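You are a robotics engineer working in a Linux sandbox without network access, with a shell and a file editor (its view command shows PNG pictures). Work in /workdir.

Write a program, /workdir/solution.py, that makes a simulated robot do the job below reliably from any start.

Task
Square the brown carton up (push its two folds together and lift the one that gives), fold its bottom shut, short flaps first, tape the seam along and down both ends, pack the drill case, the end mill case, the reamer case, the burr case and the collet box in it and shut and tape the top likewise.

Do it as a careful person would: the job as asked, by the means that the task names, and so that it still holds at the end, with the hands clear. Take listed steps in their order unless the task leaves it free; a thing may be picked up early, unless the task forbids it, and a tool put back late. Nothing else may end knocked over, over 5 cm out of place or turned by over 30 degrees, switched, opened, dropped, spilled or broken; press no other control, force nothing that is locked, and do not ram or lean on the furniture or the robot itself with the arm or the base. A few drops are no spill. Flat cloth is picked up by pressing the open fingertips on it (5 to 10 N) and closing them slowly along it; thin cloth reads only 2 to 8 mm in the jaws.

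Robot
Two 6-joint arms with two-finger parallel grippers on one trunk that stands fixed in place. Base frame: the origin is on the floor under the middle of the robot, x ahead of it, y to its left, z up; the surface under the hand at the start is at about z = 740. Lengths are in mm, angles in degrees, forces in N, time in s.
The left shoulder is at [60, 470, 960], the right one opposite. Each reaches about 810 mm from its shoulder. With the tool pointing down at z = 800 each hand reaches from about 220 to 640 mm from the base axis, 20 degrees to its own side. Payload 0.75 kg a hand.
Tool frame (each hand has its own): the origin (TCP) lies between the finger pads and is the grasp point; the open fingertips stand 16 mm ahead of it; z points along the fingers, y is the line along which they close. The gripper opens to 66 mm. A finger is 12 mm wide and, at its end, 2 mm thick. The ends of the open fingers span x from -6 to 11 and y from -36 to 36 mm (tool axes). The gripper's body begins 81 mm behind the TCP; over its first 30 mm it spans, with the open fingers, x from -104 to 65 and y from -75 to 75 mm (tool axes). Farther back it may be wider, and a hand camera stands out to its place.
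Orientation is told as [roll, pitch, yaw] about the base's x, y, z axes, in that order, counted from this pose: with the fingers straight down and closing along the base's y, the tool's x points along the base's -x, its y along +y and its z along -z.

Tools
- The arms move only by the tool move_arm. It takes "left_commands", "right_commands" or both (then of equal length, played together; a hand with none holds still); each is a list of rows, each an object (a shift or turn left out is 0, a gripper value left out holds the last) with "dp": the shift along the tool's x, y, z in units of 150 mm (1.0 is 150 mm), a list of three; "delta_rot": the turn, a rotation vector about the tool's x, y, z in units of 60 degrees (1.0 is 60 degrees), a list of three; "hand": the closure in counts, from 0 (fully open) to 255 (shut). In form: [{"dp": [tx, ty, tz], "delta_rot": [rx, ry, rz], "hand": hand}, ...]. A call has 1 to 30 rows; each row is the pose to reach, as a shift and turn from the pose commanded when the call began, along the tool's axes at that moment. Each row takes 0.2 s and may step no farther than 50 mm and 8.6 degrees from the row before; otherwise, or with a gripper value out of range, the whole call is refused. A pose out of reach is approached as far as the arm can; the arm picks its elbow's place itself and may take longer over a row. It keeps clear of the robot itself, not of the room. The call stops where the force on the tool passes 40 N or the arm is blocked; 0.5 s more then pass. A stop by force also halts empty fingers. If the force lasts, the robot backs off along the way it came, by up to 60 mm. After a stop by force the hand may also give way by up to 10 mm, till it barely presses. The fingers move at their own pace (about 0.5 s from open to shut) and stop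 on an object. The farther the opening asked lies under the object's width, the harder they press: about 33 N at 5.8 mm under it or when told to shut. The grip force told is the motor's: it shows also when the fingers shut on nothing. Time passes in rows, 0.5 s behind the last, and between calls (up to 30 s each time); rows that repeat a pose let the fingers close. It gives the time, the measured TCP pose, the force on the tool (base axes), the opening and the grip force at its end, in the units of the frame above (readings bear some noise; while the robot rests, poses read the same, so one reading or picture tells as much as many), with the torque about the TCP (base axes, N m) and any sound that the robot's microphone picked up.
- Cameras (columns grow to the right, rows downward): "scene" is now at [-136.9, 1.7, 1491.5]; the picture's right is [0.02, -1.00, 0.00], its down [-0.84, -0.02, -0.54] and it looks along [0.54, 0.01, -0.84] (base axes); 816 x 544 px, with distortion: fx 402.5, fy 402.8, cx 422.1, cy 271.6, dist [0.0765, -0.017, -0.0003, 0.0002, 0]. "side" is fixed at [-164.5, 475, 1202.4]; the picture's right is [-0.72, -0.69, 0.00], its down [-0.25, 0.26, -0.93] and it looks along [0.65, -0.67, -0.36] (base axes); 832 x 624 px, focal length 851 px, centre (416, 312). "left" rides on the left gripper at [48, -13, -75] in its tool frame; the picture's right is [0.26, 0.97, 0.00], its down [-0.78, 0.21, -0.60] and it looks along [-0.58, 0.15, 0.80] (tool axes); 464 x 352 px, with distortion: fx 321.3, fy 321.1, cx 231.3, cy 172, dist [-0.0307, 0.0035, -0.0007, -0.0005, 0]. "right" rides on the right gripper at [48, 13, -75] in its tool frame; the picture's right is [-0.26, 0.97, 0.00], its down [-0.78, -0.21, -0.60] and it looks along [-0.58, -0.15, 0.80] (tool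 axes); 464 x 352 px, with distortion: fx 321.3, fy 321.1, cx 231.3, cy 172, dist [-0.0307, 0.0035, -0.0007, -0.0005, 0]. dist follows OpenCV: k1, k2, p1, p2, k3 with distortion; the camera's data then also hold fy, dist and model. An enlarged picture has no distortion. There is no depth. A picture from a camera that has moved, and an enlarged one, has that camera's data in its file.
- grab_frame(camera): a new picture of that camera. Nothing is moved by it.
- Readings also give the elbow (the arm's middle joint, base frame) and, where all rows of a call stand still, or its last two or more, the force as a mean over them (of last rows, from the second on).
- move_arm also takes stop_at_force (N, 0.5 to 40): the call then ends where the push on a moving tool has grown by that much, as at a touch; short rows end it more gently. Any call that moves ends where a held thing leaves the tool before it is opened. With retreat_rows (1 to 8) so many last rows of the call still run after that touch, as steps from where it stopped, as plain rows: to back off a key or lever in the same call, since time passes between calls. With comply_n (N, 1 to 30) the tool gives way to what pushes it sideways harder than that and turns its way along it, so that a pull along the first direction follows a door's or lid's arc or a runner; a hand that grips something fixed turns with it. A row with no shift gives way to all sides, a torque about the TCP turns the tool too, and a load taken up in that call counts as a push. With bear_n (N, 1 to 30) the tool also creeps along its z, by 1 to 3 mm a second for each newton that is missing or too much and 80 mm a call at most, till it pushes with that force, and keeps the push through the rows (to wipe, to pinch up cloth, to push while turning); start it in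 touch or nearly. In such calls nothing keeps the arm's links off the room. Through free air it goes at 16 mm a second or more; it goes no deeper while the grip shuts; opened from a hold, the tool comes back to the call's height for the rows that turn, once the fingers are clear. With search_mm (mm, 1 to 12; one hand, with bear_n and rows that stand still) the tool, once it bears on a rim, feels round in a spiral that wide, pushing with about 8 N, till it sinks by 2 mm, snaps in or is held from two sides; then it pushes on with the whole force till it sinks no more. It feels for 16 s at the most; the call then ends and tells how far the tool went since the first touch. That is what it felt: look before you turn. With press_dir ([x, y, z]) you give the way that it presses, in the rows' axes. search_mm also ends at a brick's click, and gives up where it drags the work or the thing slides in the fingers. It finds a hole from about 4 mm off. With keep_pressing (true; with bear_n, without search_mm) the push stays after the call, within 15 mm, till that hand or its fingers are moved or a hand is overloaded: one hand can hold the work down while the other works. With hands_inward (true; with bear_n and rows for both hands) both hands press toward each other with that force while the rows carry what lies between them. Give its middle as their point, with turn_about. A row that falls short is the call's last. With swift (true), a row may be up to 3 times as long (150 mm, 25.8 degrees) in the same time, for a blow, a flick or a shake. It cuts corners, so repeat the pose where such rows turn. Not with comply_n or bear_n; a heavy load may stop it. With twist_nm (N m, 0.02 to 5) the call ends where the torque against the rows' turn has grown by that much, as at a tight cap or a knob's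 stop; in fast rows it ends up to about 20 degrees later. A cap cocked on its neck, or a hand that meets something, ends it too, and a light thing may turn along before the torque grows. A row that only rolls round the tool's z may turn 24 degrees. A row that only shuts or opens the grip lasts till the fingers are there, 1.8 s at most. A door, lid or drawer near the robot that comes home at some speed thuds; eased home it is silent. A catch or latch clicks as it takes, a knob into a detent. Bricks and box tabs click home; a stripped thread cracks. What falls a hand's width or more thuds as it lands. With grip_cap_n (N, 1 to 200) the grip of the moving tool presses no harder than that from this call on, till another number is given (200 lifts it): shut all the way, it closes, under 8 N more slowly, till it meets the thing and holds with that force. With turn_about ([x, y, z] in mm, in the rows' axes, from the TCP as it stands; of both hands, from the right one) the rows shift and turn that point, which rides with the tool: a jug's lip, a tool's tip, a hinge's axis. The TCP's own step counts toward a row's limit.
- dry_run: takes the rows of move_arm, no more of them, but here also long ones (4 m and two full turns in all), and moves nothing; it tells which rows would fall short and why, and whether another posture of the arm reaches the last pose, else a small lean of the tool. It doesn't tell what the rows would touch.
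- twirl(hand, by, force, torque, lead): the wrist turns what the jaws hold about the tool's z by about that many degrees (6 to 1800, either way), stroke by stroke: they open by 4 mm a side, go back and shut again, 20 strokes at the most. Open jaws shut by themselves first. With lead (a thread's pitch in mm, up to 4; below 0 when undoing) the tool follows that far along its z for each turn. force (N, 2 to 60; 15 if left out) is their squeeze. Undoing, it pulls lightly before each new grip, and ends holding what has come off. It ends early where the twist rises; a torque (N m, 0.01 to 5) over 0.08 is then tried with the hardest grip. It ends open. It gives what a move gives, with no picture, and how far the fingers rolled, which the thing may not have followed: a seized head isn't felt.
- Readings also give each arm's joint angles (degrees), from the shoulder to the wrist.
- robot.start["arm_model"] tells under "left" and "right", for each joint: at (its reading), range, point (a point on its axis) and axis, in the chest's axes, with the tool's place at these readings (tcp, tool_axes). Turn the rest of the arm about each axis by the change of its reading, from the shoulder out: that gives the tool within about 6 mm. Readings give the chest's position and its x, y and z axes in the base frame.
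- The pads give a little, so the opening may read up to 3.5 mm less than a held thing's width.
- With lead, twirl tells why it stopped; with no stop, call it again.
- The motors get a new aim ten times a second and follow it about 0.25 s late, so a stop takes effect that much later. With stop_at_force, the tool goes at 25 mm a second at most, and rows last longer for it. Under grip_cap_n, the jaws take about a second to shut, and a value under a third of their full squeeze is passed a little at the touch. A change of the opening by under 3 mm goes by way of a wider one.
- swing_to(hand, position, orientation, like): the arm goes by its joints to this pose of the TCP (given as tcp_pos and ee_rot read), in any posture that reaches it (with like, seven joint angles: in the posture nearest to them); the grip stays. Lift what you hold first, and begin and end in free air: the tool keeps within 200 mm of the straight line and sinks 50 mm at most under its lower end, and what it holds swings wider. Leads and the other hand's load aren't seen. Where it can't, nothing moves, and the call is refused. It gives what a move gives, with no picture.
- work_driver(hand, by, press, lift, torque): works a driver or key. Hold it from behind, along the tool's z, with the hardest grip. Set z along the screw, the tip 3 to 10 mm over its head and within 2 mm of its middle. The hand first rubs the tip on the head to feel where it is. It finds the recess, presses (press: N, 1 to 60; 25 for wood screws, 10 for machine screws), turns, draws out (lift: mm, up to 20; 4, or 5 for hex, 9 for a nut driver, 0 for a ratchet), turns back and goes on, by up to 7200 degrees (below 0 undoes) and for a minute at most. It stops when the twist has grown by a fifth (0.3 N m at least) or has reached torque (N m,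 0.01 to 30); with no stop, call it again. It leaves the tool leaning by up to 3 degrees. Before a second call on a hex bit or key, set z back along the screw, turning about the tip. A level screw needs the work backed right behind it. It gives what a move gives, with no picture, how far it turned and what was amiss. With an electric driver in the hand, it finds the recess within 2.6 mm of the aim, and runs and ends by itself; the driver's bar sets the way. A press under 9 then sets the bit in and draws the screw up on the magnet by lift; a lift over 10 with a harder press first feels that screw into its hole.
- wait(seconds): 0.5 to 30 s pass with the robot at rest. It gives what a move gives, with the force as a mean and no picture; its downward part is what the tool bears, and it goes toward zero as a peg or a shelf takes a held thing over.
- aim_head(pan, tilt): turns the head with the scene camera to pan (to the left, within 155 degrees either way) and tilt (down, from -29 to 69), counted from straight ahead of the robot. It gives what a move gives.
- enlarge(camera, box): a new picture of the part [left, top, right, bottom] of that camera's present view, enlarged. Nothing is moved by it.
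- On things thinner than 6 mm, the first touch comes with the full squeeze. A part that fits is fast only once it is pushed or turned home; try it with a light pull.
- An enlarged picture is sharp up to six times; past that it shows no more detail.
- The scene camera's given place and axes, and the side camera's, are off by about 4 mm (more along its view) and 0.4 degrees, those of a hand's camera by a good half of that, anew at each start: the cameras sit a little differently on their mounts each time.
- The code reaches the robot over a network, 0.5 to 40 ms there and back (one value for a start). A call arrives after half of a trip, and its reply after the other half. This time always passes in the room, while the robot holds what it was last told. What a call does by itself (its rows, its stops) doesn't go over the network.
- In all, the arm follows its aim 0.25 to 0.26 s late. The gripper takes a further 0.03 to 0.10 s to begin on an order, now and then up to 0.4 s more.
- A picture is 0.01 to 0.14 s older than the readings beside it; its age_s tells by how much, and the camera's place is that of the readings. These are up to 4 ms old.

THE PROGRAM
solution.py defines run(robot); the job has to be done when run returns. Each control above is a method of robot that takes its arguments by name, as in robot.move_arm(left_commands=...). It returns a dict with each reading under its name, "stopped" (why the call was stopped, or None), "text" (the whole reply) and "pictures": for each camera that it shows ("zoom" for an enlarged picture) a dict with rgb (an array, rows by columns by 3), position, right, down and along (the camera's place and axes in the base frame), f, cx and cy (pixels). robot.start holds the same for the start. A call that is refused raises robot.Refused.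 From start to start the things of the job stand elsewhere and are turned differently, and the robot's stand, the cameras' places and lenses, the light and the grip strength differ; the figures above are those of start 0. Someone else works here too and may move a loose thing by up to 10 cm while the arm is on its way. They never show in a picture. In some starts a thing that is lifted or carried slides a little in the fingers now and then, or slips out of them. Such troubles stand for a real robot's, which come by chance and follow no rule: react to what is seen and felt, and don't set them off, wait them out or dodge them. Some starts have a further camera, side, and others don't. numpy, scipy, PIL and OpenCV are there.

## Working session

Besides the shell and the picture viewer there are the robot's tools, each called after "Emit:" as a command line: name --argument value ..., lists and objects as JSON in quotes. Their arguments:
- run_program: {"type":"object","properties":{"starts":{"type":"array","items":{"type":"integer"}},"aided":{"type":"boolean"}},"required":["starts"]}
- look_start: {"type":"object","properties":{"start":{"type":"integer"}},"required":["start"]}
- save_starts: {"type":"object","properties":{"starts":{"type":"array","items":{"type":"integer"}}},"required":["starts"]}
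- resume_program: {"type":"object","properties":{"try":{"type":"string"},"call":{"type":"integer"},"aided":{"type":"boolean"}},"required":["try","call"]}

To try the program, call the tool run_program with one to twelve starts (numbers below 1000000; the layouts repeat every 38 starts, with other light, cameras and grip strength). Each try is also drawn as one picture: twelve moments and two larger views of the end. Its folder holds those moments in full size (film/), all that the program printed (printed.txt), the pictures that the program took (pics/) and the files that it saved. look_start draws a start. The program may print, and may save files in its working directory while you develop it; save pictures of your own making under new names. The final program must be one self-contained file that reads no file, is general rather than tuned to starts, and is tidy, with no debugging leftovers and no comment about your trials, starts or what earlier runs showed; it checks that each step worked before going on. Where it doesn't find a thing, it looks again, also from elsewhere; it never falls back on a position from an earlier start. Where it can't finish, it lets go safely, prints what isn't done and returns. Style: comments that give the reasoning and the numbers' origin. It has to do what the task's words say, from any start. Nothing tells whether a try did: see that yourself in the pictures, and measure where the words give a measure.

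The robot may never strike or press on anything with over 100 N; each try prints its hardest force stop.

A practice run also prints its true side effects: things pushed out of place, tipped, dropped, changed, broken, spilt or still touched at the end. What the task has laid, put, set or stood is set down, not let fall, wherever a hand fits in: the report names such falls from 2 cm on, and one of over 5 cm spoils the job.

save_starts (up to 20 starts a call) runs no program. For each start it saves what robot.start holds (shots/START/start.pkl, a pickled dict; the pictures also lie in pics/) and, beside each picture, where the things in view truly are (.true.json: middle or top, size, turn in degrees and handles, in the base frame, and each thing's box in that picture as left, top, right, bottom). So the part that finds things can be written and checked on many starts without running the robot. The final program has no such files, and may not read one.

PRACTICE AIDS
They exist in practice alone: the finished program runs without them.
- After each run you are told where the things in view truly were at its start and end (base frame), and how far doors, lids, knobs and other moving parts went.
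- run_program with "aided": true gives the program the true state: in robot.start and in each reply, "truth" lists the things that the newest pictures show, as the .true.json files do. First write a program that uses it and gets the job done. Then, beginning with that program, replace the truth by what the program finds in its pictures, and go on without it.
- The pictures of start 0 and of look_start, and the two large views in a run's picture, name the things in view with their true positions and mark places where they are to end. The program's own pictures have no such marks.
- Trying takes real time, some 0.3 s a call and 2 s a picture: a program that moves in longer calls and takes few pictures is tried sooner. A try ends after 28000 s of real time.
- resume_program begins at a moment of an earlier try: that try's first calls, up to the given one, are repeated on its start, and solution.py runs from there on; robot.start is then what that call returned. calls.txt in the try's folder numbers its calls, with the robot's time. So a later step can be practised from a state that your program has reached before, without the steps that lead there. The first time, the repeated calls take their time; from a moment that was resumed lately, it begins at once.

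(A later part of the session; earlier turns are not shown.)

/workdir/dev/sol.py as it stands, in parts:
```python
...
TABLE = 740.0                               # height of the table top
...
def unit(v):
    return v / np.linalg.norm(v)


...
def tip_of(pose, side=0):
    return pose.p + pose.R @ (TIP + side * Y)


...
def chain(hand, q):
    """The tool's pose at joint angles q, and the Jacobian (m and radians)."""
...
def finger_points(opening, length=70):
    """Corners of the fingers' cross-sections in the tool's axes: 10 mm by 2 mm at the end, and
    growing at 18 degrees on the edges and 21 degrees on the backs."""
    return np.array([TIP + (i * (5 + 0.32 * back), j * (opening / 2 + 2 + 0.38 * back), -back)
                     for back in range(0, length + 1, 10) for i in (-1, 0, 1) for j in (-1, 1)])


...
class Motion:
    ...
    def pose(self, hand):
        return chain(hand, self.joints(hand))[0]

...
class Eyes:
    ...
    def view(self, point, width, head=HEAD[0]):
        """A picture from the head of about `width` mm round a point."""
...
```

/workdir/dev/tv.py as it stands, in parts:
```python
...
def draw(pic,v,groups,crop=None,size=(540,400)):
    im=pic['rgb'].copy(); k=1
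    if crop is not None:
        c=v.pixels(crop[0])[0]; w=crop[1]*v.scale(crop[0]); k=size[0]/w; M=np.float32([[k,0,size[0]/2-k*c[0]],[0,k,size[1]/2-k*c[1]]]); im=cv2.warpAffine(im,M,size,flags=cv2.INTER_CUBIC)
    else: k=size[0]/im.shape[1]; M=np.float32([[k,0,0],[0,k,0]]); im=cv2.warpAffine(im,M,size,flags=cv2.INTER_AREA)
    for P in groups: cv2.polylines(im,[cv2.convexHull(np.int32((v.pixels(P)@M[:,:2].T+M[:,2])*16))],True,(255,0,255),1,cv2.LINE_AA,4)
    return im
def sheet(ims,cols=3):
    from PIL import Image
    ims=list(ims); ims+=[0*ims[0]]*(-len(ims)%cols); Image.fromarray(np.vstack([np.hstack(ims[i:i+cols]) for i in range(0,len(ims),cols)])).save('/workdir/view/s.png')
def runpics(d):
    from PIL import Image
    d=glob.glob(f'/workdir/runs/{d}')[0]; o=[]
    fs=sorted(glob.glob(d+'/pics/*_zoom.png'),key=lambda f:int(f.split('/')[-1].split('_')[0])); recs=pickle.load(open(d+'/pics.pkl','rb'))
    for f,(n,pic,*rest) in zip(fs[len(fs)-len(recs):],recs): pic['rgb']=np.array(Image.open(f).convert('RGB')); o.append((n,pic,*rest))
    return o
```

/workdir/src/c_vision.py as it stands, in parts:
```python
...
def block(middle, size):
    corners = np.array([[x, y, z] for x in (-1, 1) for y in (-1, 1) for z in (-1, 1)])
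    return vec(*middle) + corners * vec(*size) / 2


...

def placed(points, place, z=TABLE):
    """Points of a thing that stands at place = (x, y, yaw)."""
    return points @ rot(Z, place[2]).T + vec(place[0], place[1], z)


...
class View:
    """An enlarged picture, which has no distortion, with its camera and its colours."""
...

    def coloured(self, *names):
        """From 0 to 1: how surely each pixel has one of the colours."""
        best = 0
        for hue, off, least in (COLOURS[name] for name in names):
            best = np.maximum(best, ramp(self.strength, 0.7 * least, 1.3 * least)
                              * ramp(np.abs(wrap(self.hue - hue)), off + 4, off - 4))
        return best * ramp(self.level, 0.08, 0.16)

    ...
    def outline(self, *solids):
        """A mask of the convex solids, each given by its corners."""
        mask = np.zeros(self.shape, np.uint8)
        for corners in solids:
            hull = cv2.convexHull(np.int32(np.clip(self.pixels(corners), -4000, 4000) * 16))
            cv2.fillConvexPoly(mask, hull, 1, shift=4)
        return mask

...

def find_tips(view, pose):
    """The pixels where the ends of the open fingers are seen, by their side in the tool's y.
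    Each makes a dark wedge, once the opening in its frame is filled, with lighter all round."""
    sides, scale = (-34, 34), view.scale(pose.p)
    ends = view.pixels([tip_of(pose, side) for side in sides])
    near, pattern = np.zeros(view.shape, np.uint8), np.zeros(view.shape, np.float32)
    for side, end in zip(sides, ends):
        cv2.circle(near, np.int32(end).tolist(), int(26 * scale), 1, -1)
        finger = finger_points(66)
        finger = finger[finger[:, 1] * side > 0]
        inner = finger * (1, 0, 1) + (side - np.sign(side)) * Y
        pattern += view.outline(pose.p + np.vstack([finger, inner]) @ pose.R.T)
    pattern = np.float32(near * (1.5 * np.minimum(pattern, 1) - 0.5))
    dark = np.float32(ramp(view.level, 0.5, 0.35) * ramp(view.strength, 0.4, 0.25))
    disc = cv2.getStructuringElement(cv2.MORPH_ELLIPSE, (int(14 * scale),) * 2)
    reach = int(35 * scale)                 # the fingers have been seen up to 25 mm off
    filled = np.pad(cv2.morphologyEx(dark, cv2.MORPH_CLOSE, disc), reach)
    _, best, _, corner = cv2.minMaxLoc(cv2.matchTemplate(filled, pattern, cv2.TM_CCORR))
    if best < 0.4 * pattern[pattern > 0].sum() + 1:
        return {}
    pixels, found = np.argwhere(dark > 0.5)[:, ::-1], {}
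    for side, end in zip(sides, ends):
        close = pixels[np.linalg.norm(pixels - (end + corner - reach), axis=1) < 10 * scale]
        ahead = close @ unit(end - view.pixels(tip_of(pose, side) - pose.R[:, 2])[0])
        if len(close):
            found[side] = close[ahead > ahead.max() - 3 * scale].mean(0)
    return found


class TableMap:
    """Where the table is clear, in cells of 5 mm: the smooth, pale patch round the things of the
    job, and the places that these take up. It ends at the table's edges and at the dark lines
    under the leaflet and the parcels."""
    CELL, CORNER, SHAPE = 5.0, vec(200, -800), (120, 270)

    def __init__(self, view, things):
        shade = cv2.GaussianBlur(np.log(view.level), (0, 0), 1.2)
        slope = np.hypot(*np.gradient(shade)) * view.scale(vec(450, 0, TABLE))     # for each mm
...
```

```bash
cd /workdir; cat dev/job.py
```

```text
from lib import *
from vis import *
HOME=A([385,-85,740.]); PSI=140
def V(b,size=600,z=850): b.zoom('scene',A([385,-85,z]),size); b.angles()
def drag(b):
    m,B,_=boxpose(b); m[2]=752; R=rot(Z,azof(B[:,0])+90)@R0
    b.go(R_,*tip(m+60*Z,R),w=66); b.go(R_,*tip(m+15*Z,R),fix=1); b.go(R_,*tip(m,R),F=-5*Z,step=5)
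    b.go(R_,*tip(A([400,-175,752.]),R0),step=6,ang=2); b.by(R_,60*Z,F=0*Z); V(b)
def square(b):
    m,B,_=boxpose(b); bb=unit(B[:,0]*[1,1,0]); m[2]=740; c=m-75*bb
    L=c-100*bb; M=c+100*bb; Rr=c+250*bb
    RL=sc(bb,40,-1); RR=sc(-bb,35)
    b.go2(tip(L-10*bb+80*Z,RL),tip(Rr+12*bb+80*Z,RR),wl=0,wr=0)
    b.go2(tip(L-10*bb+20*Z,RL),tip(Rr+12*bb+20*Z,RR),fix=1)
    b.go2(tip(L-10*bb+1*Z,RL),tip(Rr+12*bb+8*Z,RR),step=5)
    b.go(R_,*tip(Rr-10*bb+8*Z,RR),step=5)
    L=L-10*bb; M=M-10*bb
    def arc(ph,f,left=True,rad=0):
        u=bb*cs(ph)+Z*sn(ph); P=M+3.5*Z+150*u; d=unit(P-L)
        r=tip(P,sc(-bb,np.interp(ph,[0,90,135],[35,42,28])))+(-f*d-rad*u,)
        return (tip(L+1*Z,sc(bb,40+ph/15,-1))+(f*.8*(d@bb)*bb-3*Z,),r) if left else r
    for pts in ([(2,6),(3,12),(5,14),(10,14)],[(20,12),(35,8),(50,6),(65,5),(80,4),(95,3)]):
        w=[arc(*p) for p in pts]; b.path({L_:[x[0] for x in w],R_:[x[1] for x in w]},step=8)
    b.path({R_:[arc(98,0,False,8)]})
    b.path({L_:[(b.nom[L_][0]+d,b.nom[L_][1],0*Z) for d in (-30*bb+15*Z,-150*bb+165*Z)]})
    b.path({R_:[arc(p,0,False,np.interp(p,[98,130],[8,1])) for p in np.linspace(98,137,6)]},step=10); V(b)
    b.path({R_:[arc(p,0,False,1) for p in np.linspace(137,100,6)]+[arc(p,0,False,-2) for p in (90,80,70)]},step=10); V(b)
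    b.by(R_,50*bb+30*Z,F=0*Z); V(b)
def hold(m,B,jaw,pitch,f,gap=0):
    """both hands on the short walls' middles; B: carton axes, first column towards the right hand"""
    t=-B[:,0]; z=-t*cs(pitch)+np.cross(jaw,t)*sn(pitch)
    a=azof(t); RR=tilt(az(90+(a-90)*.45),68)
    return tip(m+(103+gap)*t,frame(z,y=jaw))+(-f*t,),tip(m-(103+gap)*t,RR)+(f*t,)
def both(b,ws,**k): return b.path({L_:[w[0] for w in ws],R_:[w[1] for w in ws]},**k)
def enter2(b,ws,wl=None,wr=None):
    b.enter(L_,[w[0] for w in ws],wl); b.enter(R_,[w[1] for w in ws],wr)
def flip1(b):
    m,B,th=boxpose(b); y0=azof(-B[:,0]); B0=np.column_stack([-Y,X,Z])
    def at(m,yaw,ph,f,gap=0):
        B=rot(Z,yaw-90)@rot(Y,ph)@B0; return hold(m,B,B[:,1],-22*cs(ph),f,gap)
    top=HOME+165*Z
    pre=[at(m+120*Z,y0,0,0,70),at(m,y0,0,0,25)]
    turn=[at(m+(top-m)*k,y0,ph,10) for k,ph in ((.3,5),(.6,15),(1,45))]+[at(top,y0+(PSI-y0)*k,45+45*k,10) for k in (.25,.5,.75,1)]
    enter2(b,pre+turn,60,0); b.show()
    both(b,pre); b.learn(*H); both(b,pre[1:]); b.show()
    both(b,[at(m,y0,0,0,0),at(m,y0,0,10)],step=8); b.show()
    both(b,turn,step=12,ang=4); b.show(); V(b)
    both(b,[at(HOME+122*Z,PSI,90,10)],step=8); b.show(); V(b)
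    both(b,[at(HOME+122*Z,PSI,90,0,g) for g in (3,20)],step=8)
    B=rot(Z,PSI-90)@rot(Y,90)@B0; t=az(PSI)
    both(b,[(tip(HOME+290*Z+140*t,frame(-t*cs(35)-Z*sn(35),y=B[:,1])),hold(HOME+290*Z,B,B[:,1],0,0,50)[1])]); V(b)
def standing(b):
    """middle of the rim, t along the seam (towards the left hand), s across (towards the right hand), e along the short walls"""
    m,B,th=boxpose(b); t=unit(B[:,0]*[1,1,0]); e=unit((B@A([cs(th),0,sn(th)]))*[1,1,0])
    if t@az(PSI)<0: t=-t
    s=np.cross(Z,t); e=e*np.sign(e@s); print('   box',m,'t %.1f'%azof(t),'th',th,'up',B[:,1])
    return m+48*Z,t,s,e
def shorts(b):
    c,t,s,e=standing(b); n=np.cross(e,Z)
    def at(ph,gap=0,r=48):
        o=[]
        for sg in (1,-1):
            i=-sg*unit(n+(t-n)*np.clip(ph/70,0,1)); P=c-3*Z+sg*100*t+r*(Z*cs(ph)+i*sn(ph))+(4+gap)*(-i*cs(ph)+Z*sn(ph))
            d=-t if sg>0 else az(azof(t)-np.interp(ph,[0,100],[30,5]))
            o.append(tip(P,sc(d,np.interp(ph,[0,90,140],[55,35,18]),1 if sg<0 else -1))+(0*Z,))
        return o
    pre=[at(0,90,70),at(0,20)]; ws=[at(p) for p in range(0,151,15)]
    enter2(b,pre+ws,0,0); both(b,pre); b.learn(*H); both(b,pre[1:]); b.show(); V(b)
    for i,j in ((0,4),(4,7),(7,9),(9,10)): both(b,ws[i:j],step=8); b.show(); V(b)
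    both(b,ws[5:9][::-1]+[at(60,20),at(30,50,90)],step=12); V(b)
def ltool(t,roll,pitch=47,daz=-25):
    """left tool from the seam's left end; roll 0: jaws level"""
    return tilt(-az(azof(t)+daz),90-pitch)@rot(Z,roll)
def longs(b):
    c,t,s,e=standing(b); b.mem['c']=(c,t,s)
    def spot(sg,tt,ph,gap,r): return c+tt*t+sg*76*s+r*(Z*cs(ph)-sg*s*sn(ph))+(2+gap)*(sg*s*cs(ph)+Z*sn(ph))
    R0_=ltool(t,0); sy=-np.sign(R0_[:,1]@s); sr=np.sign((ltool(t,90)[:,1]*-sy)[2])
    def at(ph,gap=0,f=0,roll=None,dr=0):
        RL=ltool(t,sr*(np.interp(ph,[0,90],[100,60]) if roll is None else roll))
        RR=sc(-s,np.interp(ph,[0,90],[36,30]))
        return (tip(spot(-1,25,ph,gap,50+dr),RL,(0,sy*31,16))+(f*(s*cs(ph)-Z*sn(ph)),), tip(spot(1,-5,ph,gap,50+dr),RR)+(f*(-s*cs(ph)-Z*sn(ph)),))
    pre=[at(0,50,dr=90),at(0,20)]; ws=[at(p,0,np.interp(p,[0,15,90],[2,7,7])) for p in range(0,91,15)]
    b.by(L_,60*Z); 
    enter2(b,pre+ws+[at(90,roll=0)],60,0); both(b,pre); b.learn(*H); both(b,pre[1:]); b.show(); V(b)
    for i,j in ((0,2),(2,3),(3,5),(5,7)): both(b,ws[i:j],step=6); b.show(); V(b)
    b.path({L_:[at(90,0,8,r)[0] for r in (40,20,0)]},ang=4); b.show(); V(b)
    b.by(R_,80*Z+40*s,F=0*Z); b.show(); V(b)
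def shorts(b):
    c,t,s,e=standing(b); n=np.cross(e,Z); n*=np.sign(n@t)
    def at(inn,h,w):
        o=[]
        for sg in (1,-1):
            i=-sg*n; R=frame(i*sn(12)-Z*cs(12),x=e*sg*-1 if sg>0 else e); R=R@rot(Y,-4)
            o.append(tip(c-3*Z+sg*102*t+inn*i+h*Z,R,(0,np.sign(R[:,1]@i)*w/2,16))+(0*Z,))
        return o
    pre=[at(-40,110,56),at(-22,48,56)]; ws=[at(48*sn(p)-4*cs(p),48*cs(p),56) for p in range(0,91,15)]+[at(44,-18,56),at(36,-36,56)]
    enter2(b,pre+ws,56,56); both(b,pre); b.learn(*H); both(b,pre[1:]); b.show(); V(b)
    both(b,ws,step=8); b.show(); V(b)
    for k in range(2):
        g={}
        for h in H:
            d=c[2]-3-(b.pose(h)[0][2]-16); g[h]=3.5+d/np.tan(np.radians(71)); print(h,d,g[h])
        b.path({h:[b.nom[h]]*3 for h in H},grip=g,grip_cap_n=15); b.show(); V(b)
    b.path({h:[b.nom[h]] for h in H},grip={h:56 for h in H})
    both(b,[at(40,0,56),at(30,60,56),at(-30,110,56)],step=15); V(b); b.call('wait',seconds=10); V(b)
BETA=50; GRIP=A([-50,-17.5,-1.]); ROLLER=A([141.5,-50.5,0])
def gtool(beta=BETA): return frame(A([sn(beta),0,-cs(beta)]),y=-Y)
GW=5.4
def fetch(b):
    b.go(R_,(330,-330,1100)); x,q,_=findgun(b.zoom('scene',A([520,-560,770]),750)); print(x,q)
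    G=rot(Z,x[2]); c=A([x[0],x[1],769]); p=c+G@GRIP; R=G@gtool(46); b.mem['gun']=(p,R)
    q=max(ik(R_,p+40*Z,R)[0],key=lambda q:q[4]); b.glide(R_,q-[0,20,0,0,0,0],q,grip={R_:50})
    b.go(R_,p+40*Z,R,fix=1); b.go(R_,p,R,fix=1,step=10); b.show('',[R_])
    b.grip(R_,0,grip_cap_n=200); b.show('',[R_])
    b.mem['load'+R_]=(GW,gtool().T@A([80,10,0.])); b.go(R_,p+40*Z,R,step=8); b.mem['qgun']=q
    b.glide(R_,q-[0,20,0,0,0,0]); b.show('',[R_])
def gunat(b,tt,h,al,f=(0,0),ss=0):
    c,t,s=b.mem['c']; u=t*cs(al)+Z*sn(al); v=t*cs(al-90)+Z*sn(al-90); G=np.column_stack([u,v,s])
    P=c+tt*t+h*Z+ss*s; gp,gR=b.mem.get('grip',(GRIP,gtool())); p=P+G@(gp-ROLLER); F=f[0]*t+f[1]*Z
    return p,G@gR,np.r_[F,np.cross((P-p)/1000,F)]
def carry(b):
    qg=b.mem['qgun']; q1=ik(R_,A([440,-470,1050.]),R0)[0][0]; q1[5]=np.clip(qg[3]+qg[5],-170,170)
    q3=ik(R_,*gunat(b,-200,0,285)[:2])[0][0]; q2=q1.copy(); q2[5]=q3[5]; return [q1,q2,q3]
def S(b,tt,h,size=300):
    c,t,s=b.mem['c']; b.zoom('scene',c+tt*t+h*Z,size); b.angles(); b.zoom('side',c+tt*t+h*Z,size)
def bring(b):
    b.grab('scene'); b.mem['c']=standing(b)[:3]; print(carry(b),b.qd[R_])
    b.glide(R_,*carry(b)); b.path({R_:[gunat(b,-150,-48,282)]},step=20,ang=6); b.show(); b.learn(R_); b.path({R_:[gunat(b,-150,-48,282)]}); b.show('',[R_]); S(b,-120,0,400); print(b.now.get('blue tape gun'))
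    p,R,_=gunat(b,-150,-48,282); print('centre should be',p-R@gtool().T@GRIP)

def truegun(b):
    g=b.now['blue tape gun']; p,R=b.pose(R_); gp,gR=b.mem.get('grip',(GRIP,gtool())); G=R@gR.T; C=A(g['centre'])
    a=unit(G@A([-93,-17.5,0])); d=unit(A(g['handles'][0])-C); G=Rot.from_rotvec(np.cross(a,d)).as_matrix()@G
    return C,G
def rol(b):
    c,t,s=b.mem['c']; p,R=b.pose(R_); gp,gR=b.mem['grip']; G=R@gR.T; F=lambda P:A([(P-c)@t,(P-c)@s,(P-c)[2]])
    f=A(b.last['right_ft_force']); o=f"   roller read {F(p+G@(ROLLER-gp))} F {A([f@t,f@s,f[2]])} w {b.last['right_gripper_width']}"
    if 'blue tape gun' in b.now: C,G=truegun(b); o+=f" true {F(C+G@ROLLER)} al {np.degrees(np.arctan2(G[2,0],G[:,0]@t))%360:.0f}"
    print(o)
def T(b,*ws,step=6,size=260):
    b.path({R_:[gunat(b,*w) for w in ws]},step=step,ang=3); print('  ->',ws[-1]); c,t,s=b.mem['c']; b.zoom('scene',c+ws[-1][0]*t+ws[-1][1]*Z,size); b.angles(); rol(b)
def tape1(b):
    C,G=truegun(b); p,R=b.pose(R_); b.mem['grip']=(G.T@(p-C),G.T@R); print(b.mem['grip'])
    T(b,(-135,-50,282)); T(b,(-116,-50,282),(-116,-50,282,(3,0)))
    T(b,(-116,-20,282,(3,1)))
    T(b,(-116,0,282,(3,1)),(-112,10,282,(2,-1)),(-103,14,280,(1,-4)))
    T(b,(-70,14,278,(1,-6))); T(b,(-25,14,276,(1,-6))); S(b,-60,0)
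def tape1(b):
    C,G=truegun(b); p,R=b.pose(R_); b.mem['grip']=(G.T@(p-C),G.T@R)
    T(b,(-135,-55,282),(-116,-55,282),(-116,-55,282,(7,0)))
    T(b,(-116,-35,282,(7,2)));T(b,(-116,-15,282,(7,2)))
    T(b,(-116,2,282,(6,3)),(-112,12,282,(5,1)),(-103,15,280,(4,-2)),(-90,14,279,(4,-5)))
    T(b,(-20,14,276,(3,-7)))
def shift(b):
    c,t,s=b.mem['c']; R=sc(-az(azof(t)-55),40,-1); R=min((sc(-az(azof(t)-55),40,k) for k in(1,-1)),key=lambda r:Rot.from_matrix(r.T@b.nom[L_][1]).magnitude())
    b.by(L_,30*Z+10*t,F=0*Z); b.angles(); P=c+10*t-55*s+2*Z
    b.go(L_,*tip(P+35*Z,R),w=0); S(b,-30,0); b.go(L_,*tip(P,R),step=10); b.go(L_,F=-12*Z); b.show()
def tape2(b):
    T(b,(40,14,272,(3,-7))); T(b,(98,14,255,(3,-7)))
    T(b,(104,14,248,(3,-6)),(112,10,238,(0,-6)),(116,2,230,(-4,-5)),(116,-10,226,(-6,-4))); b.show()
    T(b,(116,-55,222,(-6,-4))); S(b,116,-30); b.show()
    for al in (232,242,252): T(b,(116,-55,al,(-6,-1))); b.zoom('side',b.mem['c'][0]+116*b.mem['c'][1]-40*Z,200)
    T(b,(150,-60,252)); S(b,116,-30)
def tape2(b):
    T(b,(30,14,268,(3,-7)),(70,14,245,(3,-7)),(98,14,222,(3,-7)))
    T(b,(104,14,216,(3,-6)),(112,10,211,(0,-6)),(116,2,208,(-4,-5)),(116,-10,206,(-6,-4))); b.show()
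    T(b,(116,-50,205,(-7,-4))); S(b,116,-30); b.show()
    for al in (220,235,250): T(b,(116,-50,al,(-7,-1))); b.zoom('side',b.mem['c'][0]+116*b.mem['c'][1]-40*Z,200)
    T(b,(150,-55,250)); S(b,116,-30)
def roller(b):
    c,t,s=b.mem['c']; p,R=b.pose(R_); gp,gR=b.mem['grip']; P=p+R@gR.T@(ROLLER-gp)-c
    return P@t,P[2]
def tape2(b):
    T(b,(20,14,262,(3,-7)),(45,14,235,(3,-7)),(70,14,208,(3,-7)),(80,14,208,(3,-7)))
    h0=roller(b)[1]; tt=90
    while roller(b)[1]>h0-7 and tt<150:
        tt+=7; T(b,(tt,14,208,(3,-7)))
    t1,h1=roller(b)
    T(b,(t1+4,h0-16,208,(-1,-6)),(t1+4,h0-24,208,(-6,-5))); b.show()
    t1,h1=roller(b)
    T(b,(t1,h0-66,208,(-7,-4))); S(b,116,-30); b.show()
    t1,h1=roller(b)
    for al in (220,235,250): T(b,(t1,h1,al,(-7,-1))); b.zoom('side',b.mem['c'][0]+116*b.mem['c'][1]-40*Z,200)
    T(b,(t1+35,h1,250)); S(b,116,-30)
PACK=A([350,-10,740.])
def putback(b):
    c,t,s=b.mem['c']
    b.path({R_:[gunat(b,150,60,255)]}); b.by(L_,40*Z,F=0*Z); b.go(L_,(330,200,1050))
    qg=b.mem['qgun']; q1,q2,q3=carry(b); p,R=b.mem['gun']
    b.path({R_:[gunat(b,0,70,275)]}); b.glide(R_,q2,q1,qg-[0,20,0,0,0,0],qg); b.show('',[R_])
    b.go(R_,p+40*Z,R,fix=1); b.zoom('scene',p,400); print(b.now.get('blue tape gun'))
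    R=R@gtool(46).T@gtool(50)
    b.go(R_,p+12*Z,R,step=5); b.mem['load'+R_]=(0,0*Z); b.go(R_,p,R,step=3); b.show('',[R_]); b.zoom('scene',p,400); print(b.now.get('blue tape gun'))
    b.grip(R_,50); b.by(R_,-50*R[:,2]+30*Z); b.zoom('scene',p,400); print(b.now.get('blue tape gun'))
    b.glide(R_,qg-[0,20,0,0,0,0],ik(R_,A([350,-350,1050.]),R0)[0][0])
def flip2(b):
    c,t,s,e=standing(b); m=c-48*Z; y0=azof(t)
    def plan(sg,j):
        def at(m,yaw,ph,f,gap=0):
            B=rot(Z,yaw-90)@rot(Y,sg*ph)@np.column_stack([-Y,X,Z]); return hold(m,B,j*B[:,1],-25*j*cs(ph),f,gap)
        top=(HOME+PACK)/2+172*Z
        pre=[at(m+100*Z,y0,0,0,60),at(m,y0,0,0,25)]
        turn=[at(m*[1,1,0]+top*Z,y0,0,10)]+[at(top,PSI,p,10) for p in range(20,181,20)]+[at(PACK+100*Z,PSI,180,10)]
        return at,pre,turn
    opts=[(sg,j) for sg in (1,-1) for j in (1,-1)]
    for o in opts:
        at,pre,turn=plan(*o); ws=[w[0] for w in pre+turn]; print(o,[round(b.trace(L_,ws,q)) for q in ik(L_,*ws[0][:2])[0]],'mount z',-ws[0][1][2,0],'z',ws[0][1][:,2],[b.trace(R_,[w[1] for w in pre+turn],q) for q in ik(R_,*pre[0][1][:2])[0]])
def flip2(b):
    b.grab('scene'); c,t,s,e=standing(b); m=c-48*Z; y0=azof(t)
    def at(m,yaw,ph,f,gap=0):
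        B=rot(Z,yaw-90)@rot(Y,-ph)@np.column_stack([-Y,X,Z]); return hold(m,B,-B[:,1],25*cs(ph),f,gap)
    top=(HOME+PACK)/2+175*Z
    pre=[at(m+120*Z,y0,0,0,60),at(m,y0,0,0,25)]
    turn=[at(m*[1,1,0]+top*Z,y0,0,10)]+[at(top,PSI,p,10) for p in range(20,181,20)]+[at(PACK+100*Z,PSI,180,10)]
    enter2(b,pre+turn,60,0); b.show()
    both(b,pre); b.learn(*H); both(b,pre[1:]); b.show(); V(b)
    both(b,[at(m,y0,0,0,0),at(m,y0,0,10)],step=8); b.show()
    for i,j in ((0,1),(1,4),(4,7),(7,10),(10,11)): both(b,turn[i:j],step=12,ang=4); b.show(); V(b)
    both(b,[at(PACK+50*Z,PSI,180,10)],step=6); b.show(); V(b)
    both(b,[at(PACK+54*Z,PSI,180,0,g) for g in (3,25)],step=8)
    both(b,[at(PACK+230*Z,PSI,180,0,45)]); V(b)
PACK=A([352,0,740.]); PSP=92
def flip2(b):
    b.grab('scene'); c,t,s,e=standing(b); m=c-48*Z; y0=azof(t)
    def at(m,yaw,ph,f,gap=0):
        B=rot(Z,yaw-90)@rot(Y,-ph)@np.column_stack([-Y,X,Z]); return hold(m,B,-B[:,1],np.interp(cs(ph),[-1,1],[-35,42]),f,gap)
    top=(HOME+PACK)/2+175*Z
    pre=[at(m+120*Z,y0,0,0,60),at(m,y0,0,0,25)]
    turn=[at(m*[1,1,0]+top*Z,y0,0,10)]+[at(top,y0+(PSP-y0)*min(1,p/60),p,10) for p in range(20,181,20)]+[at(PACK+90*Z,PSP,180,10)]
    enter2(b,pre+turn,60,0); b.show()
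    both(b,pre); b.learn(*H); both(b,pre[1:]); b.show(); V(b)
    both(b,[at(m,y0,0,0,0),at(m,y0,0,10)],step=8); b.show()
    for i,j in ((0,4),(4,11)): both(b,turn[i:j],step=12,ang=4); b.show(); V(b)
    both(b,[at(PACK+50*Z,PSP,180,10)],step=6); b.show(); V(b)
    both(b,[at(PACK+54*Z,PSP,180,0,g) for g in (3,25)],step=8)
    both(b,[at(PACK+230*Z,PSP,180,0,45)]); V(b)
def splay(b):
    c,t,s,e=standing(b); b.mem['c']=(c,t,s)
    def at(ph,gap=0,f=0,r=52):
        o=[]
        for sg in (-1,1):
            u=Z*cs(ph)+sg*s*sn(ph); n=sg*s*cs(ph)-Z*sn(ph)
            R=frame(sg*t*sn(28)-Z*cs(28),x=-sg*s)
            o.append(tip(c+sg*76*s+r*u-(8+gap)*n,R)+(f*n,))
        return o
    pre=[at(0,15,r=150),at(0,15)]; ws=[at(p,0,min(5,1+p/5)) for p in range(0,131,13)]
    enter2(b,pre+ws,0,0); b.learn(*H); both(b,pre); b.show(); V(b)
    for i,j in ((0,4),(4,8),(8,11)): both(b,ws[i:j],step=8); b.show(); V(b)
    b.call('wait',seconds=3)
    both(b,[at(p,5) for p in (110,90,70,50)]+[at(30,10,r=120)],step=12); V(b)
def splay(b):
    c,t,s,e=standing(b); b.mem['c']=(c,t,s)
    def at(ph,gap=0,f=(0,0),r=57):
        o=[]
        for sg,ff in zip((-1,1),f):
            u=Z*cs(ph)+sg*s*sn(ph); n=sg*s*cs(ph)-Z*sn(ph)
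            R=frame(sg*t*sn(25)-Z*cs(25),x=s if sg<0 else s*RS)
            o.append(tip(c+sg*76*s+r*u-(np.interp(ph,[0,40],[9,4])+gap)*n,R)+(ff*n,))
        return o
    RS=1
    pre=[at(0,15,r=150),at(0,15)]; ws=[at(p) for p in range(0,121,15)]
    enter2(b,pre+ws,0,0); b.learn(*H); both(b,pre); b.show(); V(b)
    f=A([4.,4.])
    for ph in range(10,116,15):
        w=at(ph,0,f); both(b,[w],step=8); lag=A([-b.err(h)@unit(x[2]) for h,x in zip(H,w)]); f=np.clip(f+.4*lag,3,12)
        print(ph,lag,f,[round(b.err(h)@(Z*cs(ph)+sg*s*sn(ph))) for h,sg in zip(H,(-1,1))]); V(b)
    b.call('wait',seconds=3)
    both(b,[at(p,5) for p in (100,80,60)]+[at(30,10,r=130)],step=12); V(b)
def splay(b):
    c,t,s,e=standing(b); b.mem['c']=(c,t,s)
    def at(ph,gap=0,f=(0,0),r=57):
        o=[]
        for sg,ff in zip((-1,1),f):
            u=Z*cs(ph)+sg*s*sn(ph); n=sg*s*cs(ph)-Z*sn(ph); ln=np.interp(ph,[0,40],[20,8]) if sg>0 else 0
            R=frame(-sg*s*sn(ln)-Z*cs(ln),x=s)
            o.append(tip(c+sg*76*s+r*u-(np.interp(ph,[0,30,90],[20,8,2])+gap)*n,R)+(ff*n,))
        return o
    pre=[at(0,10,r=110),at(0,10)]; ws=[at(p) for p in range(0,121,15)]
    enter2(b,pre+ws,60,60); b.learn(*H); both(b,pre); b.show(); V(b)
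    f=A([4.,4.])
    for ph in range(10,116,15):
        w=at(ph,0,f); r=both(b,[w],step=8); lag=A([-b.err(h)@unit(x[2]) for h,x in zip(H,w)]); f=np.clip(f+.4*lag,3,12)
        print(ph,lag,f,[round(b.err(h)@(Z*cs(ph)+sg*s*sn(ph))) for h,sg in zip(H,(-1,1))]); V(b)
        if r['stopped']: return
    b.call('wait',seconds=3)
    both(b,[at(p,5) for p in (100,80,60)]+[at(30,10,r=130)],step=12); V(b)
def splay(b):
    c,t,s,e=standing(b); b.mem['c']=(c,t,s)
    def at(ph,gap=0,f=(0,0),r=57):
        o=[]
        for sg,ff in zip((-1,1),f):
            u=Z*cs(ph)+sg*s*sn(ph); n=sg*s*cs(ph)-Z*sn(ph); ln=np.interp(ph,[0,60],[24,5])
            R=frame(-s*sn(ln)-Z*cs(ln),x=-s) if sg>0 else frame(-t*sn(25)-Z*cs(25),x=s)
            o.append(tip(c+sg*76*s+(5*t if sg>0 else 0)+r*u-(np.interp(ph,[0,30,90],[22 if sg>0 else 13,9,2])+gap)*n,R)+(ff*n,))
        return o
    pre=[at(0,10,r=110),at(0,10)]; ws=[at(p) for p in range(0,121,15)]
    print([apart(*w) for w in pre+ws],[min(plate(*w[1][:2]).values()) for w in ws])
    enter2(b,pre+ws,0,64); b.learn(*H); both(b,pre); b.show(); V(b)
    f=A([4.,4.])
    for ph in range(10,116,15):
        w=at(ph,0,f); r=both(b,[w],step=8); lag=A([-b.err(h)@unit(x[2]) for h,x in zip(H,w)]); f=np.clip(f+.4*lag,3,12)
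        print(ph,lag,f,[round(b.err(h)@(Z*cs(ph)+sg*s*sn(ph))) for h,sg in zip(H,(-1,1))]); V(b)
        if r['stopped']: return
    b.call('wait',seconds=3)
    both(b,[at(p,5) for p in (100,80,60)]+[at(30,10,r=130)],step=12); V(b)
CASES={'drill case':(110,45,22),'end mill case':(105,40,24),'reamer case':(120,26,26),'burr case':(85,36,20),'collet box':(45,45,48)}
SLOT={'drill case':(-56,-8,0,22),'end mill case':(56,-8,0,-22),'reamer case':(0,-5,0,0),'burr case':(0,22,26,0),'collet box':(0,-46,26,0)}
def shell(c,t,s,lf=-60):
    """walls and flaps as boxes (middle, axes, half size); c = middle of the rim"""
    o=[]
    for sg in (1,-1):
        o.append((c+sg*102*t+9*Z,np.column_stack([t,s,Z]),A([2,75,57+2]))); o[-1]=(c+sg*102*t-16*Z,o[-1][1],A([2,75,82]))
        o.append((c+sg*77*s-48*Z,np.column_stack([t,s,Z]),A([102,2,50])))
        u=Z*cs(lf)-sg*s*sn(lf); o.append((c+sg*77*s+38*u,np.column_stack([t,np.cross(u,t),u]),A([100,2,38])))
    return o
def clear(P,boxes):
    d=999
    for m,B,hs in boxes:
        q=np.abs((P-m)@B)-hs; d=min(d,(np.linalg.norm(np.maximum(q,0),axis=1)+np.minimum(q.max(1),0)).min())
    return d
def graspat(C,d,dims,th):
    off=min(20,dims[0]/2-22); R=tilt(d,th); P=A([*C[:2],740+max(8,dims[2]-30)])+off*d
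    return tip(P+5*d,R)
def inbox(c,t,s,name,rel,up=0,k=1):
    tt,ss,zz,ro=SLOT[name]; G=rot(s,-ro*k*np.sign(np.cross(s,Z)@t)*-1)@np.column_stack([-s,t*np.sign(np.cross(Z,-s)@t),Z])
    B=c+tt*k*t+ss*s+(-92+zz+up+CASES[name][1]/2*abs(sn(ro*k)))*Z
    return B+G@rel[0],G@rel[1]
def pack(b,names=CASES):
    b.glide(R_,ik(R_,A([330,-280,1050.]),R0)[0][0]); b.glide(L_,ik(L_,A([330,280,1050.]),R0)[0][0])
    for name in names:
        b.grab('scene'); c,t,s,e=standing(b); dims=CASES[name]; T=b.truth[name]; C=A([*T['centre'][:2],740.]); box=shell(c,t,s,-68)
        others=[(A(b.truth[n]['centre']),rot(Z,b.truth[n]['yaw']),A(v)/2) for n,v in CASES.items() if n!=name]
        best=[]
        for k in range(0,360,180 if dims[0]>50 else 90):
            d=az(T['yaw']+k)
            for th in (10,15,20,25):
                p,R=graspat(C,d,dims,th); G=np.column_stack([d,np.cross(Z,d),Z]); rel=(G.T@(p-C),G.T@R)
                for h in H:
                    q=ik(h,p,R)[0][0]; lift=p+120*Z+60*unit((SH[h]-p)*[1,1,0])
                    rm=b.trace(h,[(p+50*Z,R),(lift,R)],q)
                    if rm<0: continue
                    ws=[inbox(c,t,s,name,rel,175,0),inbox(c,t,s,name,rel,50,0),inbox(c,t,s,name,rel,30),inbox(c,t,s,name,rel)]
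                    rm=min(rm,b.trace(h,ws,ik(h,*ws[0])[0][0]))
                    cl=min(clear(p+u*Z+handpts(h,66)@R.T,box+others) for u in (0,40,80)); ci=[clear(w[0]+handpts(h,dims[1])@w[1].T,box) for w in ws]
                    best.append((min(rm*2,cl,*ci),h,k,th,round(rm),round(cl),np.round(ci),p,R,rel,ws,lift))
        best.sort(key=lambda x:-x[0]); print(name); [print('  ',x[:7]) for x in best[:3]]
        _,h,k,th,_,_,_,p,R,rel,ws,lift=best[0]
        b.glide(h,ik(h,lift+60*Z,R)[0][0],grip={h:66}); b.go(h,p+45*Z,R,fix=1); b.grab(h); b.go(h,p,R,step=10); b.grip(h,0,grip_cap_n=200); b.show('',[h])
        b.path({h:[(p+50*Z,R),(lift,R)]}); b.glide(h,ik(h,lift+60*Z,R)[0][0],ik(h,*ws[0])[0][0]); b.learn(h); b.show('',[h])
        b.path({h:ws[1:3]},step=15); b.learn(h); b.path({h:ws[3:]},step=6); b.show('',[h]); V(b,400,800); print(b.now.get(name))
        b.grip(h,dims[1]+8); b.path({h:ws[2::-1]},step=20); b.glide(h,ik(h,A([330,220,1020.]),R0)[0][0]); V(b,400,800); print(b.now.get(name))
```

```bash
cd /workdir; cat dev/harness.py dev/tv.py dev/q.sh dev/build.py solution.py dev/t5.py; ls runs | tail -8
```

```text
"""dev only: logs truth, counts calls, saves checkpoints"""
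import sys,os,pickle,contextlib,traceback,time; sys.path.insert(0,'/workdir/dev')
import sol
from sol import *
np.set_printoptions(precision=1,suppress=True,linewidth=220)
class Spy:
    def __init__(s,robot,n=0,start=None):
        s.r=robot; s.n=n; s.start=start or robot.start; s.Refused=robot.Refused; s.now={}; s.truth={}; s.clock=0; s.watch=None; s.pics=[]; s.q=None
    def __getattr__(s,name):
        def f(**k):
            s.n+=1; r=getattr(s.r,name)(**k); s.clock=r.get('clock',s.clock)
            if r.get('truth') and r.get('pictures'):
                t=r['truth']; s.now={x['name']:x for x in (t['things'] if isinstance(t,dict) else t)}; s.truth.update(s.now)
            if 'left_tcp_pos' in r: s.q={h:np.delete(r[h+'_joint angles'],2) for h in HANDS}
            if name=='enlarge': s.pics.append((s.n,{a:b for a,b in r['pictures']['zoom'].items() if a!='rgb'},dict(s.now),s.q))
            odd=[l for l in r['text'].split('\n') if 'heard' in l or 'reach' in l]
            if odd or r.get('stopped'): print(f'  [{s.n}] NOTE',' | '.join(odd)[:120],r.get('stopped') and r['stopped'][:100])
            if name=='move_arm' and s.watch: s.watch(r)
            return r
        return f
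def angles(T):
    o={k.replace('brown carton ',''):v['now'] for k,v in T.items() if 'now' in v}; c=T.get('brown carton',{})
    return f"T {c.get('centre')} {c.get('yaw')} {c.get('tilt')} "+' '.join(''.join(w[0] for w in k.split())+'=%g'%v for k,v in sorted(o.items()))
def boxpose(now):
    T={k.replace('brown carton','').strip():v for k,v in now.items() if k.startswith('brown')}
    th=[T[k]['now'] for k in ('left wall','right wall') if k in T]+[180-T[k]['now'] for k in ('back wall',) if k in T]
    th=th[0] if th else 90; d=vec(cos(th),0,sin(th)); e=vec(-sin(th),0,cos(th))
    W={'front':-75*d-2*Z,'back':75*d+2*Z,'left':-100*X+2*e,'right':100*X-2*e}; P=[];Q=[]
    for k,v in T.items():
        w=k.split()
        if k=='': P.append(W['front']);Q.append(v['centre'])
        elif w[-1]=='wall': P.append(W[w[0]]);Q.append(v['centre'])
        elif w[-1]=='flap': P.append(W[w[0]]+Y*(48 if w[0] in('front','back') else 45)*(1 if w[1]=='top' else -1));Q.append(v['pivot'])
    if len(P)<3: return None
    P=np.array(P,float);Q=np.array(Q,float); R=Rotation.align_vectors(Q-Q.mean(0),P-P.mean(0))[0].as_matrix()
    return Q.mean(0)-R@P.mean(0),R,th
def logged(fn):
    def run(robot):
        with open('log.txt','w',buffering=1) as f, contextlib.redirect_stdout(f):
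            spy=Spy(robot)
            try: fn(spy)
            except Exception: traceback.print_exc(file=f)
            pickle.dump(spy.pics,open('pics.pkl','wb'))
    return run
import sys; sys.path.insert(0,'/workdir/dev')
from sol import *
import pickle,glob,json,time
np.set_printoptions(precision=1,suppress=True,linewidth=200)
def things(t): return {x['name']:x for x in (t['things'] if isinstance(t,dict) else t)} if t else {}
def undist(pic):
    K=np.array([[pic['f'],0,pic['cx']],[0,pic.get('fy',pic['f']),pic['cy']],[0,0,1]]); K2=np.array([[pic['f']*2,0,pic['cx']*2-400],[0,pic['f']*2,pic['cy']*2-300],[0,0,1]])
    mx,my=cv2.initUndistortRectifyMap(K,np.array(pic['dist']),None,K2,(900,600),cv2.CV_32FC1)
    o=dict(pic); o['rgb']=cv2.remap(pic['rgb'],mx,my,cv2.INTER_CUBIC); o['f']=K2[0,0]; o['cx']=K2[0,2]; o['cy']=K2[1,2]; return o
def alltruth(s):
    T={}
    for f in glob.glob(f'/workdir/shots/{s%38}/pics/*.true.json'): T.update(things(json.load(open(f))))
    return T
def flattruth(T):
    if 'brown carton' not in T: return np.full(3,np.nan)
    c=T['brown carton']; return vec(*(vec(*c['centre'])+75*heading(c['yaw']))[:2],c['yaw'])
if __name__=='__main__':
  for s in (5,15,16):
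    o=pickle.load(open('runs/044_start%d/survey.pkl'%s,'rb')); T=alltruth(s); [T.update(things(x[2])) for x in o]; w=View(o[2][1]).white
    for tag,pic,_,_ in o[1:4]:
        v=View(pic,w); t0=time.time(); out=[]
        for n in CASES:
            p=find_case(v,n)
            if p is not None: out.append((n[:4],np.r_[p[:2]-T[n]['centre'][:2],wrap(p[2]-T[n]['yaw'],90)]))
        p=find_flat(v); out.append(('flat',None if p is None else p-flattruth(T)))
        p=find_gun(v); g=T.get('blue tape gun'); out.append(('gun',None if p is None or g is None else p-vec(*g['centre'][:2],g['yaw'])))
        print(s,tag,'%.1fs'%(time.time()-t0),' '.join(f'{a}{b}' for a,b in out))
def draw(pic,v,groups,crop=None,size=(540,400)):
    im=pic['rgb'].copy(); k=1
    if crop is not None:
        c=v.pixels(crop[0])[0]; w=crop[1]*v.scale(crop[0]); k=size[0]/w; M=np.float32([[k,0,size[0]/2-k*c[0]],[0,k,size[1]/2-k*c[1]]]); im=cv2.warpAffine(im,M,size,flags=cv2.INTER_CUBIC)
    else: k=size[0]/im.shape[1]; M=np.float32([[k,0,0],[0,k,0]]); im=cv2.warpAffine(im,M,size,flags=cv2.INTER_AREA)
    for P in groups: cv2.polylines(im,[cv2.convexHull(np.int32((v.pixels(P)@M[:,:2].T+M[:,2])*16))],True,(255,0,255),1,cv2.LINE_AA,4)
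    return im
def sheet(ims,cols=3):
    from PIL import Image
    ims=list(ims); ims+=[0*ims[0]]*(-len(ims)%cols); Image.fromarray(np.vstack([np.hstack(ims[i:i+cols]) for i in range(0,len(ims),cols)])).save('/workdir/view/s.png')
def runpics(d):
    from PIL import Image
    d=glob.glob(f'/workdir/runs/{d}')[0]; o=[]
    fs=sorted(glob.glob(d+'/pics/*_zoom.png'),key=lambda f:int(f.split('/')[-1].split('_')[0])); recs=pickle.load(open(d+'/pics.pkl','rb'))
    for f,(n,pic,*rest) in zip(fs[len(fs)-len(recs):],recs): pic['rgb']=np.array(Image.open(f).convert('RGB')); o.append((n,pic,*rest))
    return o
cd /workdir; python3 dev/sheet.py last "$@"
import glob
src=''.join(open(f).read() for f in sorted(glob.glob('/workdir/src/*.py')))
open('/workdir/dev/sol.py','w').write(src)
import sys; sys.path.insert(0,'/workdir/dev')
from harness import *
@logged
def run(robot):
    m=Motion(robot); e=Eyes(m)
    m.glide({h:[np.r_[m.arms[h].q[0],REST[h][1:3],m.arms[h].q[3:]],REST[h]] for h in HANDS})
    e.view(vec(420,-100,740),900)
    print(np.linalg.norm(e.calibrate(),axis=1)); print(e.mounting*(1,1,1,10,10,10),[m.arms[h].zero for h in HANDS],robot.clock)
    v=e.view(vec(460,80,740),800); th=[]
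    for n,(c,sz) in CASES.items():
        p=find_case(v,n); T=robot.truth.get(n); th.append(placed(block(sz*Z/2,sz),p)); print(n,p,T and np.r_[p[:2]-T['centre'][:2],wrap(p[2]-T['yaw'],90)])
    p=e.search('flat',find_flat,vec(420,-300,740),800); th.append(placed(block((0,0,5),(350,246,10)),p)); b=boxpose(robot.now); print(p,b and (p[:2]-b[0][:2],p[2]-azimuth(b[1][:,0])))
    g=e.search('gun',find_gun,vec(480,-570,760),750); th+=[placed(P,g,769) for P,_ in GUN_PARTS]; T=robot.truth.get('blue tape gun'); print(g,T and g-vec(*T['centre'][:2],T['yaw']))
    M=e.map_table(th); pickle.dump((e.backdrop,th),open('map.pkl','wb'))
from t4 import *
pic=D[5][0][0][1]; rng=np.random.default_rng(2); cam=pic['position']
def Jq(h,q,off):
    P,J=chain(h,q); return P.p+P.R@off,np.radians(J[:3]*1000+np.cross(J[3:].T,P.R@off).T)
def pose(h,c): return tip_at(vec(*c[:3]),leaning(heading(c[3]),c[4],c[5]))
def info(c):
    I=np.zeros((18,18)); qs=[]
    for k,h in [(int(c[1]<0),HANDS[int(c[1]<0)])]:
        P=pose(h,c); q=postures(h,P)[0][int(c[6]<0)]; qs.append(q)
        if nearest_posture(h,P,q)[1]<10 or abs(q[4])<15 or clearance(P.p+np.vstack([BODY,finger_points(66)])@P.R.T,[PLATE,Box(vec(400,0,700),np.eye(3),vec(900,900,125)),Box(vec(800,0,800),np.eye(3),vec(235,900,220))])<8: return None
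        if (-MIRROR[h]*((P.p+BODY@P.R.T)[:,1]+50)).min()<45: return None
        for sd in (-1,1):
            tp,J=Jq(h,q,vec(3,34*sd,16)); r=unit(cam-tp); F=finger_points(66); B=P.p+np.vstack([BODY,F[F[:,1]*sd<0]])@P.R.T; d=B-tp
            if np.linalg.norm(d-np.outer(d@r,r),axis=1).min()<36 or abs(r@P.R[:,2])>.65: return None
            g=tp-r*(tp[2]-740)/r[2]
            if not(320<g[0]<600 and -560<g[1]<205): return None
            b,Jm,Jp=lin(pic,tp); A=np.zeros((2,18)); A[:,:6]=Jm; A[:,6+6*k:12+6*k]=Jp@J; I+=A.T@A/1.2**2
    return I
C=[]
while len(C)<900:
    sg=1-2*(len(C)%2); c=(rng.integers(28,51)*10,rng.integers(1,17)*10 if sg>0 else rng.integers(-45,-10)*10,rng.integers(83,100)*10,sg*rng.integers(-15,3)*10,rng.integers(3,10)*10,rng.integers(-6,6)*30,rng.choice([-1,1,1])); I=info(c)
    if I is not None: C.append((c,I))
T=[]
while len(T)<300:
    k=rng.integers(2); h=HANDS[k]; tp=vec(rng.uniform(280,550),rng.uniform(-100,250) if k==0 else rng.uniform(-600,0),rng.choice([750,840,910]))
    P=tip_at(tp,leaning(heading(MIRROR[h]*rng.uniform(0,140)),rng.uniform(0,70),rng.uniform(-180,180))); q=postures(h,P)[0][0]
    if nearest_posture(h,P,q)[1]<0: continue
    _,J=Jq(h,q,vec(0,0,16)); b,Jm,Jp=lin(pic,tp); A=np.zeros((3,18)); A[:,6+6*k:12+6*k]=J; A[:2,:6]=np.linalg.solve(Jp[:,:2],Jm); T.append(A)
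T=np.array(T); P0=np.diag(1/np.r_[4,4,6,.4,.4,.4,[1,.5,.8,2,2,2.5]*2]**2); M=np.einsum('nij,nik->jk',T,T)/len(T); M[11,11]+=1; M[17,17]+=1
cost=lambda S:np.trace(np.linalg.inv(P0+sum(C[i][1] for i in S))@M)
def rep(S):
    V=np.linalg.inv(P0+sum(C[i][1] for i in S)); return np.sqrt(np.einsum('nij,jk,nik->i',T,V,T)/len(T)),np.sqrt(np.diag(V))[6:12].round(2).tolist()
print(0,rep([]))

for n in (8,10,12):
    S=list(range(n))
    for it in range(3):
        for j in range(n): S[j]=min(range(j%2,len(C),2),key=lambda i:cost(S[:j]+[i]+S[j+1:])+(9 if i in S[:j]+S[j+1:] else 0))
    print(n,rep(S))
    for k in (0,1): print('   ',sorted([tuple(map(int,C[i][0])) for i in S[k::2]],key=lambda c:-c[6]))
044_start5
045_start15
045_start16
045_start25
045_start5
046_start16
046_start20
046_start25
```

```bash
cd /workdir; python3 - <<'E'
import re
s=open('src/c_vision.py').read()
a=s.index('def find_tips'); b=s.index('class TableMap')
s=s[:a]+'''def find_tips(view, pose, empty):
    """The pixels where the ends of the open fingers are seen, by their side in the tool's y.
    Each makes a dark wedge, once the opening in its frame is filled, with lighter all round.
    What was as dark in the view `empty`, taken with the arms at rest, is no finger."""
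    sides, scale = (-34, 34), view.scale(pose.p)
    ends = view.pixels([tip_of(pose, side) for side in sides])
    near, pattern = np.zeros(view.shape, np.uint8), np.zeros(view.shape, np.float32)
    for side, end in zip(sides, ends):
        cv2.circle(near, np.int32(end).tolist(), int(26 * scale), 1, -1)
        finger = finger_points(66)
        finger = finger[finger[:, 1] * side > 0]
        inner = finger * (1, 0, 1) + (side - np.sign(side)) * Y
        pattern += view.outline(pose.p + np.vstack([finger, inner]) @ pose.R.T)
    pattern = np.float32(near * (1.5 * np.minimum(pattern, 1) - 0.5))
    murky = cv2.dilate(view.taken_over(empty, np.uint8((empty.level < 0.65) & (empty.strength < 0.4))),
                       disc(4 * scale))
    dark = np.uint8((view.level < 0.55) & (view.strength < 0.3) & (murky == 0))
    dark = cv2.morphologyEx(dark, cv2.MORPH_OPEN, disc(1.2 * scale))
    reach = int(35 * scale)                 # the fingers have been seen up to 25 mm off
    filled = np.pad(np.float32(cv2.morphologyEx(dark, cv2.MORPH_CLOSE, disc(14 * scale))), reach)
    _, best, _, corner = cv2.minMaxLoc(cv2.matchTemplate(filled, pattern, cv2.TM_CCORR))
    if best < 0.4 * pattern[pattern > 0].sum() + 1:
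        return {}
    _, patches, stats, _ = cv2.connectedComponentsWithStats(dark)
    pixels, found = np.argwhere((dark > 0) & (stats[patches, 4] > 60 * scale ** 2))[:, ::-1], {}
    for side, end in zip(sides, ends):
        close = pixels[np.linalg.norm(pixels - (end + corner - reach), axis=1) < 16 * scale]
        ahead = close @ unit(end - view.pixels(tip_of(pose, side) - pose.R[:, 2])[0])
        if len(close):
            tip = close[ahead > ahead.max() - 3 * scale].mean(0)
            if cv2.getRectSubPix(murky * 255, (int(8 * scale),) * 2, tip).mean() < 10:
                found[side] = tip
    return found


'''+s[b:]
s=s.replace('''def placed(points''','''def disc(width):
    return cv2.getStructuringElement(cv2.MORPH_ELLIPSE, (2 * int(width / 2) + 1,) * 2)


def placed(points''')
s=s.replace('''    def coloured(self''','''    def taken_over(self, other, mask):
        """A mask of the table in another view, redrawn for this one."""
        square = block((450, 0, TABLE), (200, 200, 0))[::2]
        warp = cv2.getPerspectiveTransform(np.float32(other.pixels(square)), np.float32(self.pixels(square)))
        return cv2.warpPerspective(mask, warp, self.shape[::-1], flags=cv2.INTER_NEAREST)

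    def coloured(self''')
open('src/c_vision.py','w').write(s)
E
python3 dev/build.py
cat > dev/t6.py <<'E'
from tv import *
ims=[]
for s in sys.argv[1:]:
    P=runpics('046_start'+s); e=View(P[-1][1]); w=e.white
    for i,(n,pic,now,q) in enumerate(P[1:13]):
        h=HANDS[i%2]; v=View(pic,w); pose=chain(h,q[h])[0]; f=find_tips(v,pose,e)
        im=pic['rgb'].copy()
        for sd,px in f.items(): cv2.circle(im,np.int32(px).tolist(),9,(255,0,255),1)
        pic['rgb']=im; ims.append(draw(pic,v,[],(tip_of(pose),150),(260,220)))
sheet(ims,6)
E
rm -f view/s.png; cd dev; python3 t6.py 20 25 16
```

```text
Traceback (most recent call last):
  File "/workdir/dev/t6.py", line 5, in <module>
    for i,(n,pic,now,q) in enumerate(P[1:13]):
          ^^^^^^^^^^^^^
ValueError: not enough values to unpack (expected 4, got 3)
```

View /workdir/view/s.png

```text
The path /workdir/view/s.png does not exist. Please provide a valid path.
```

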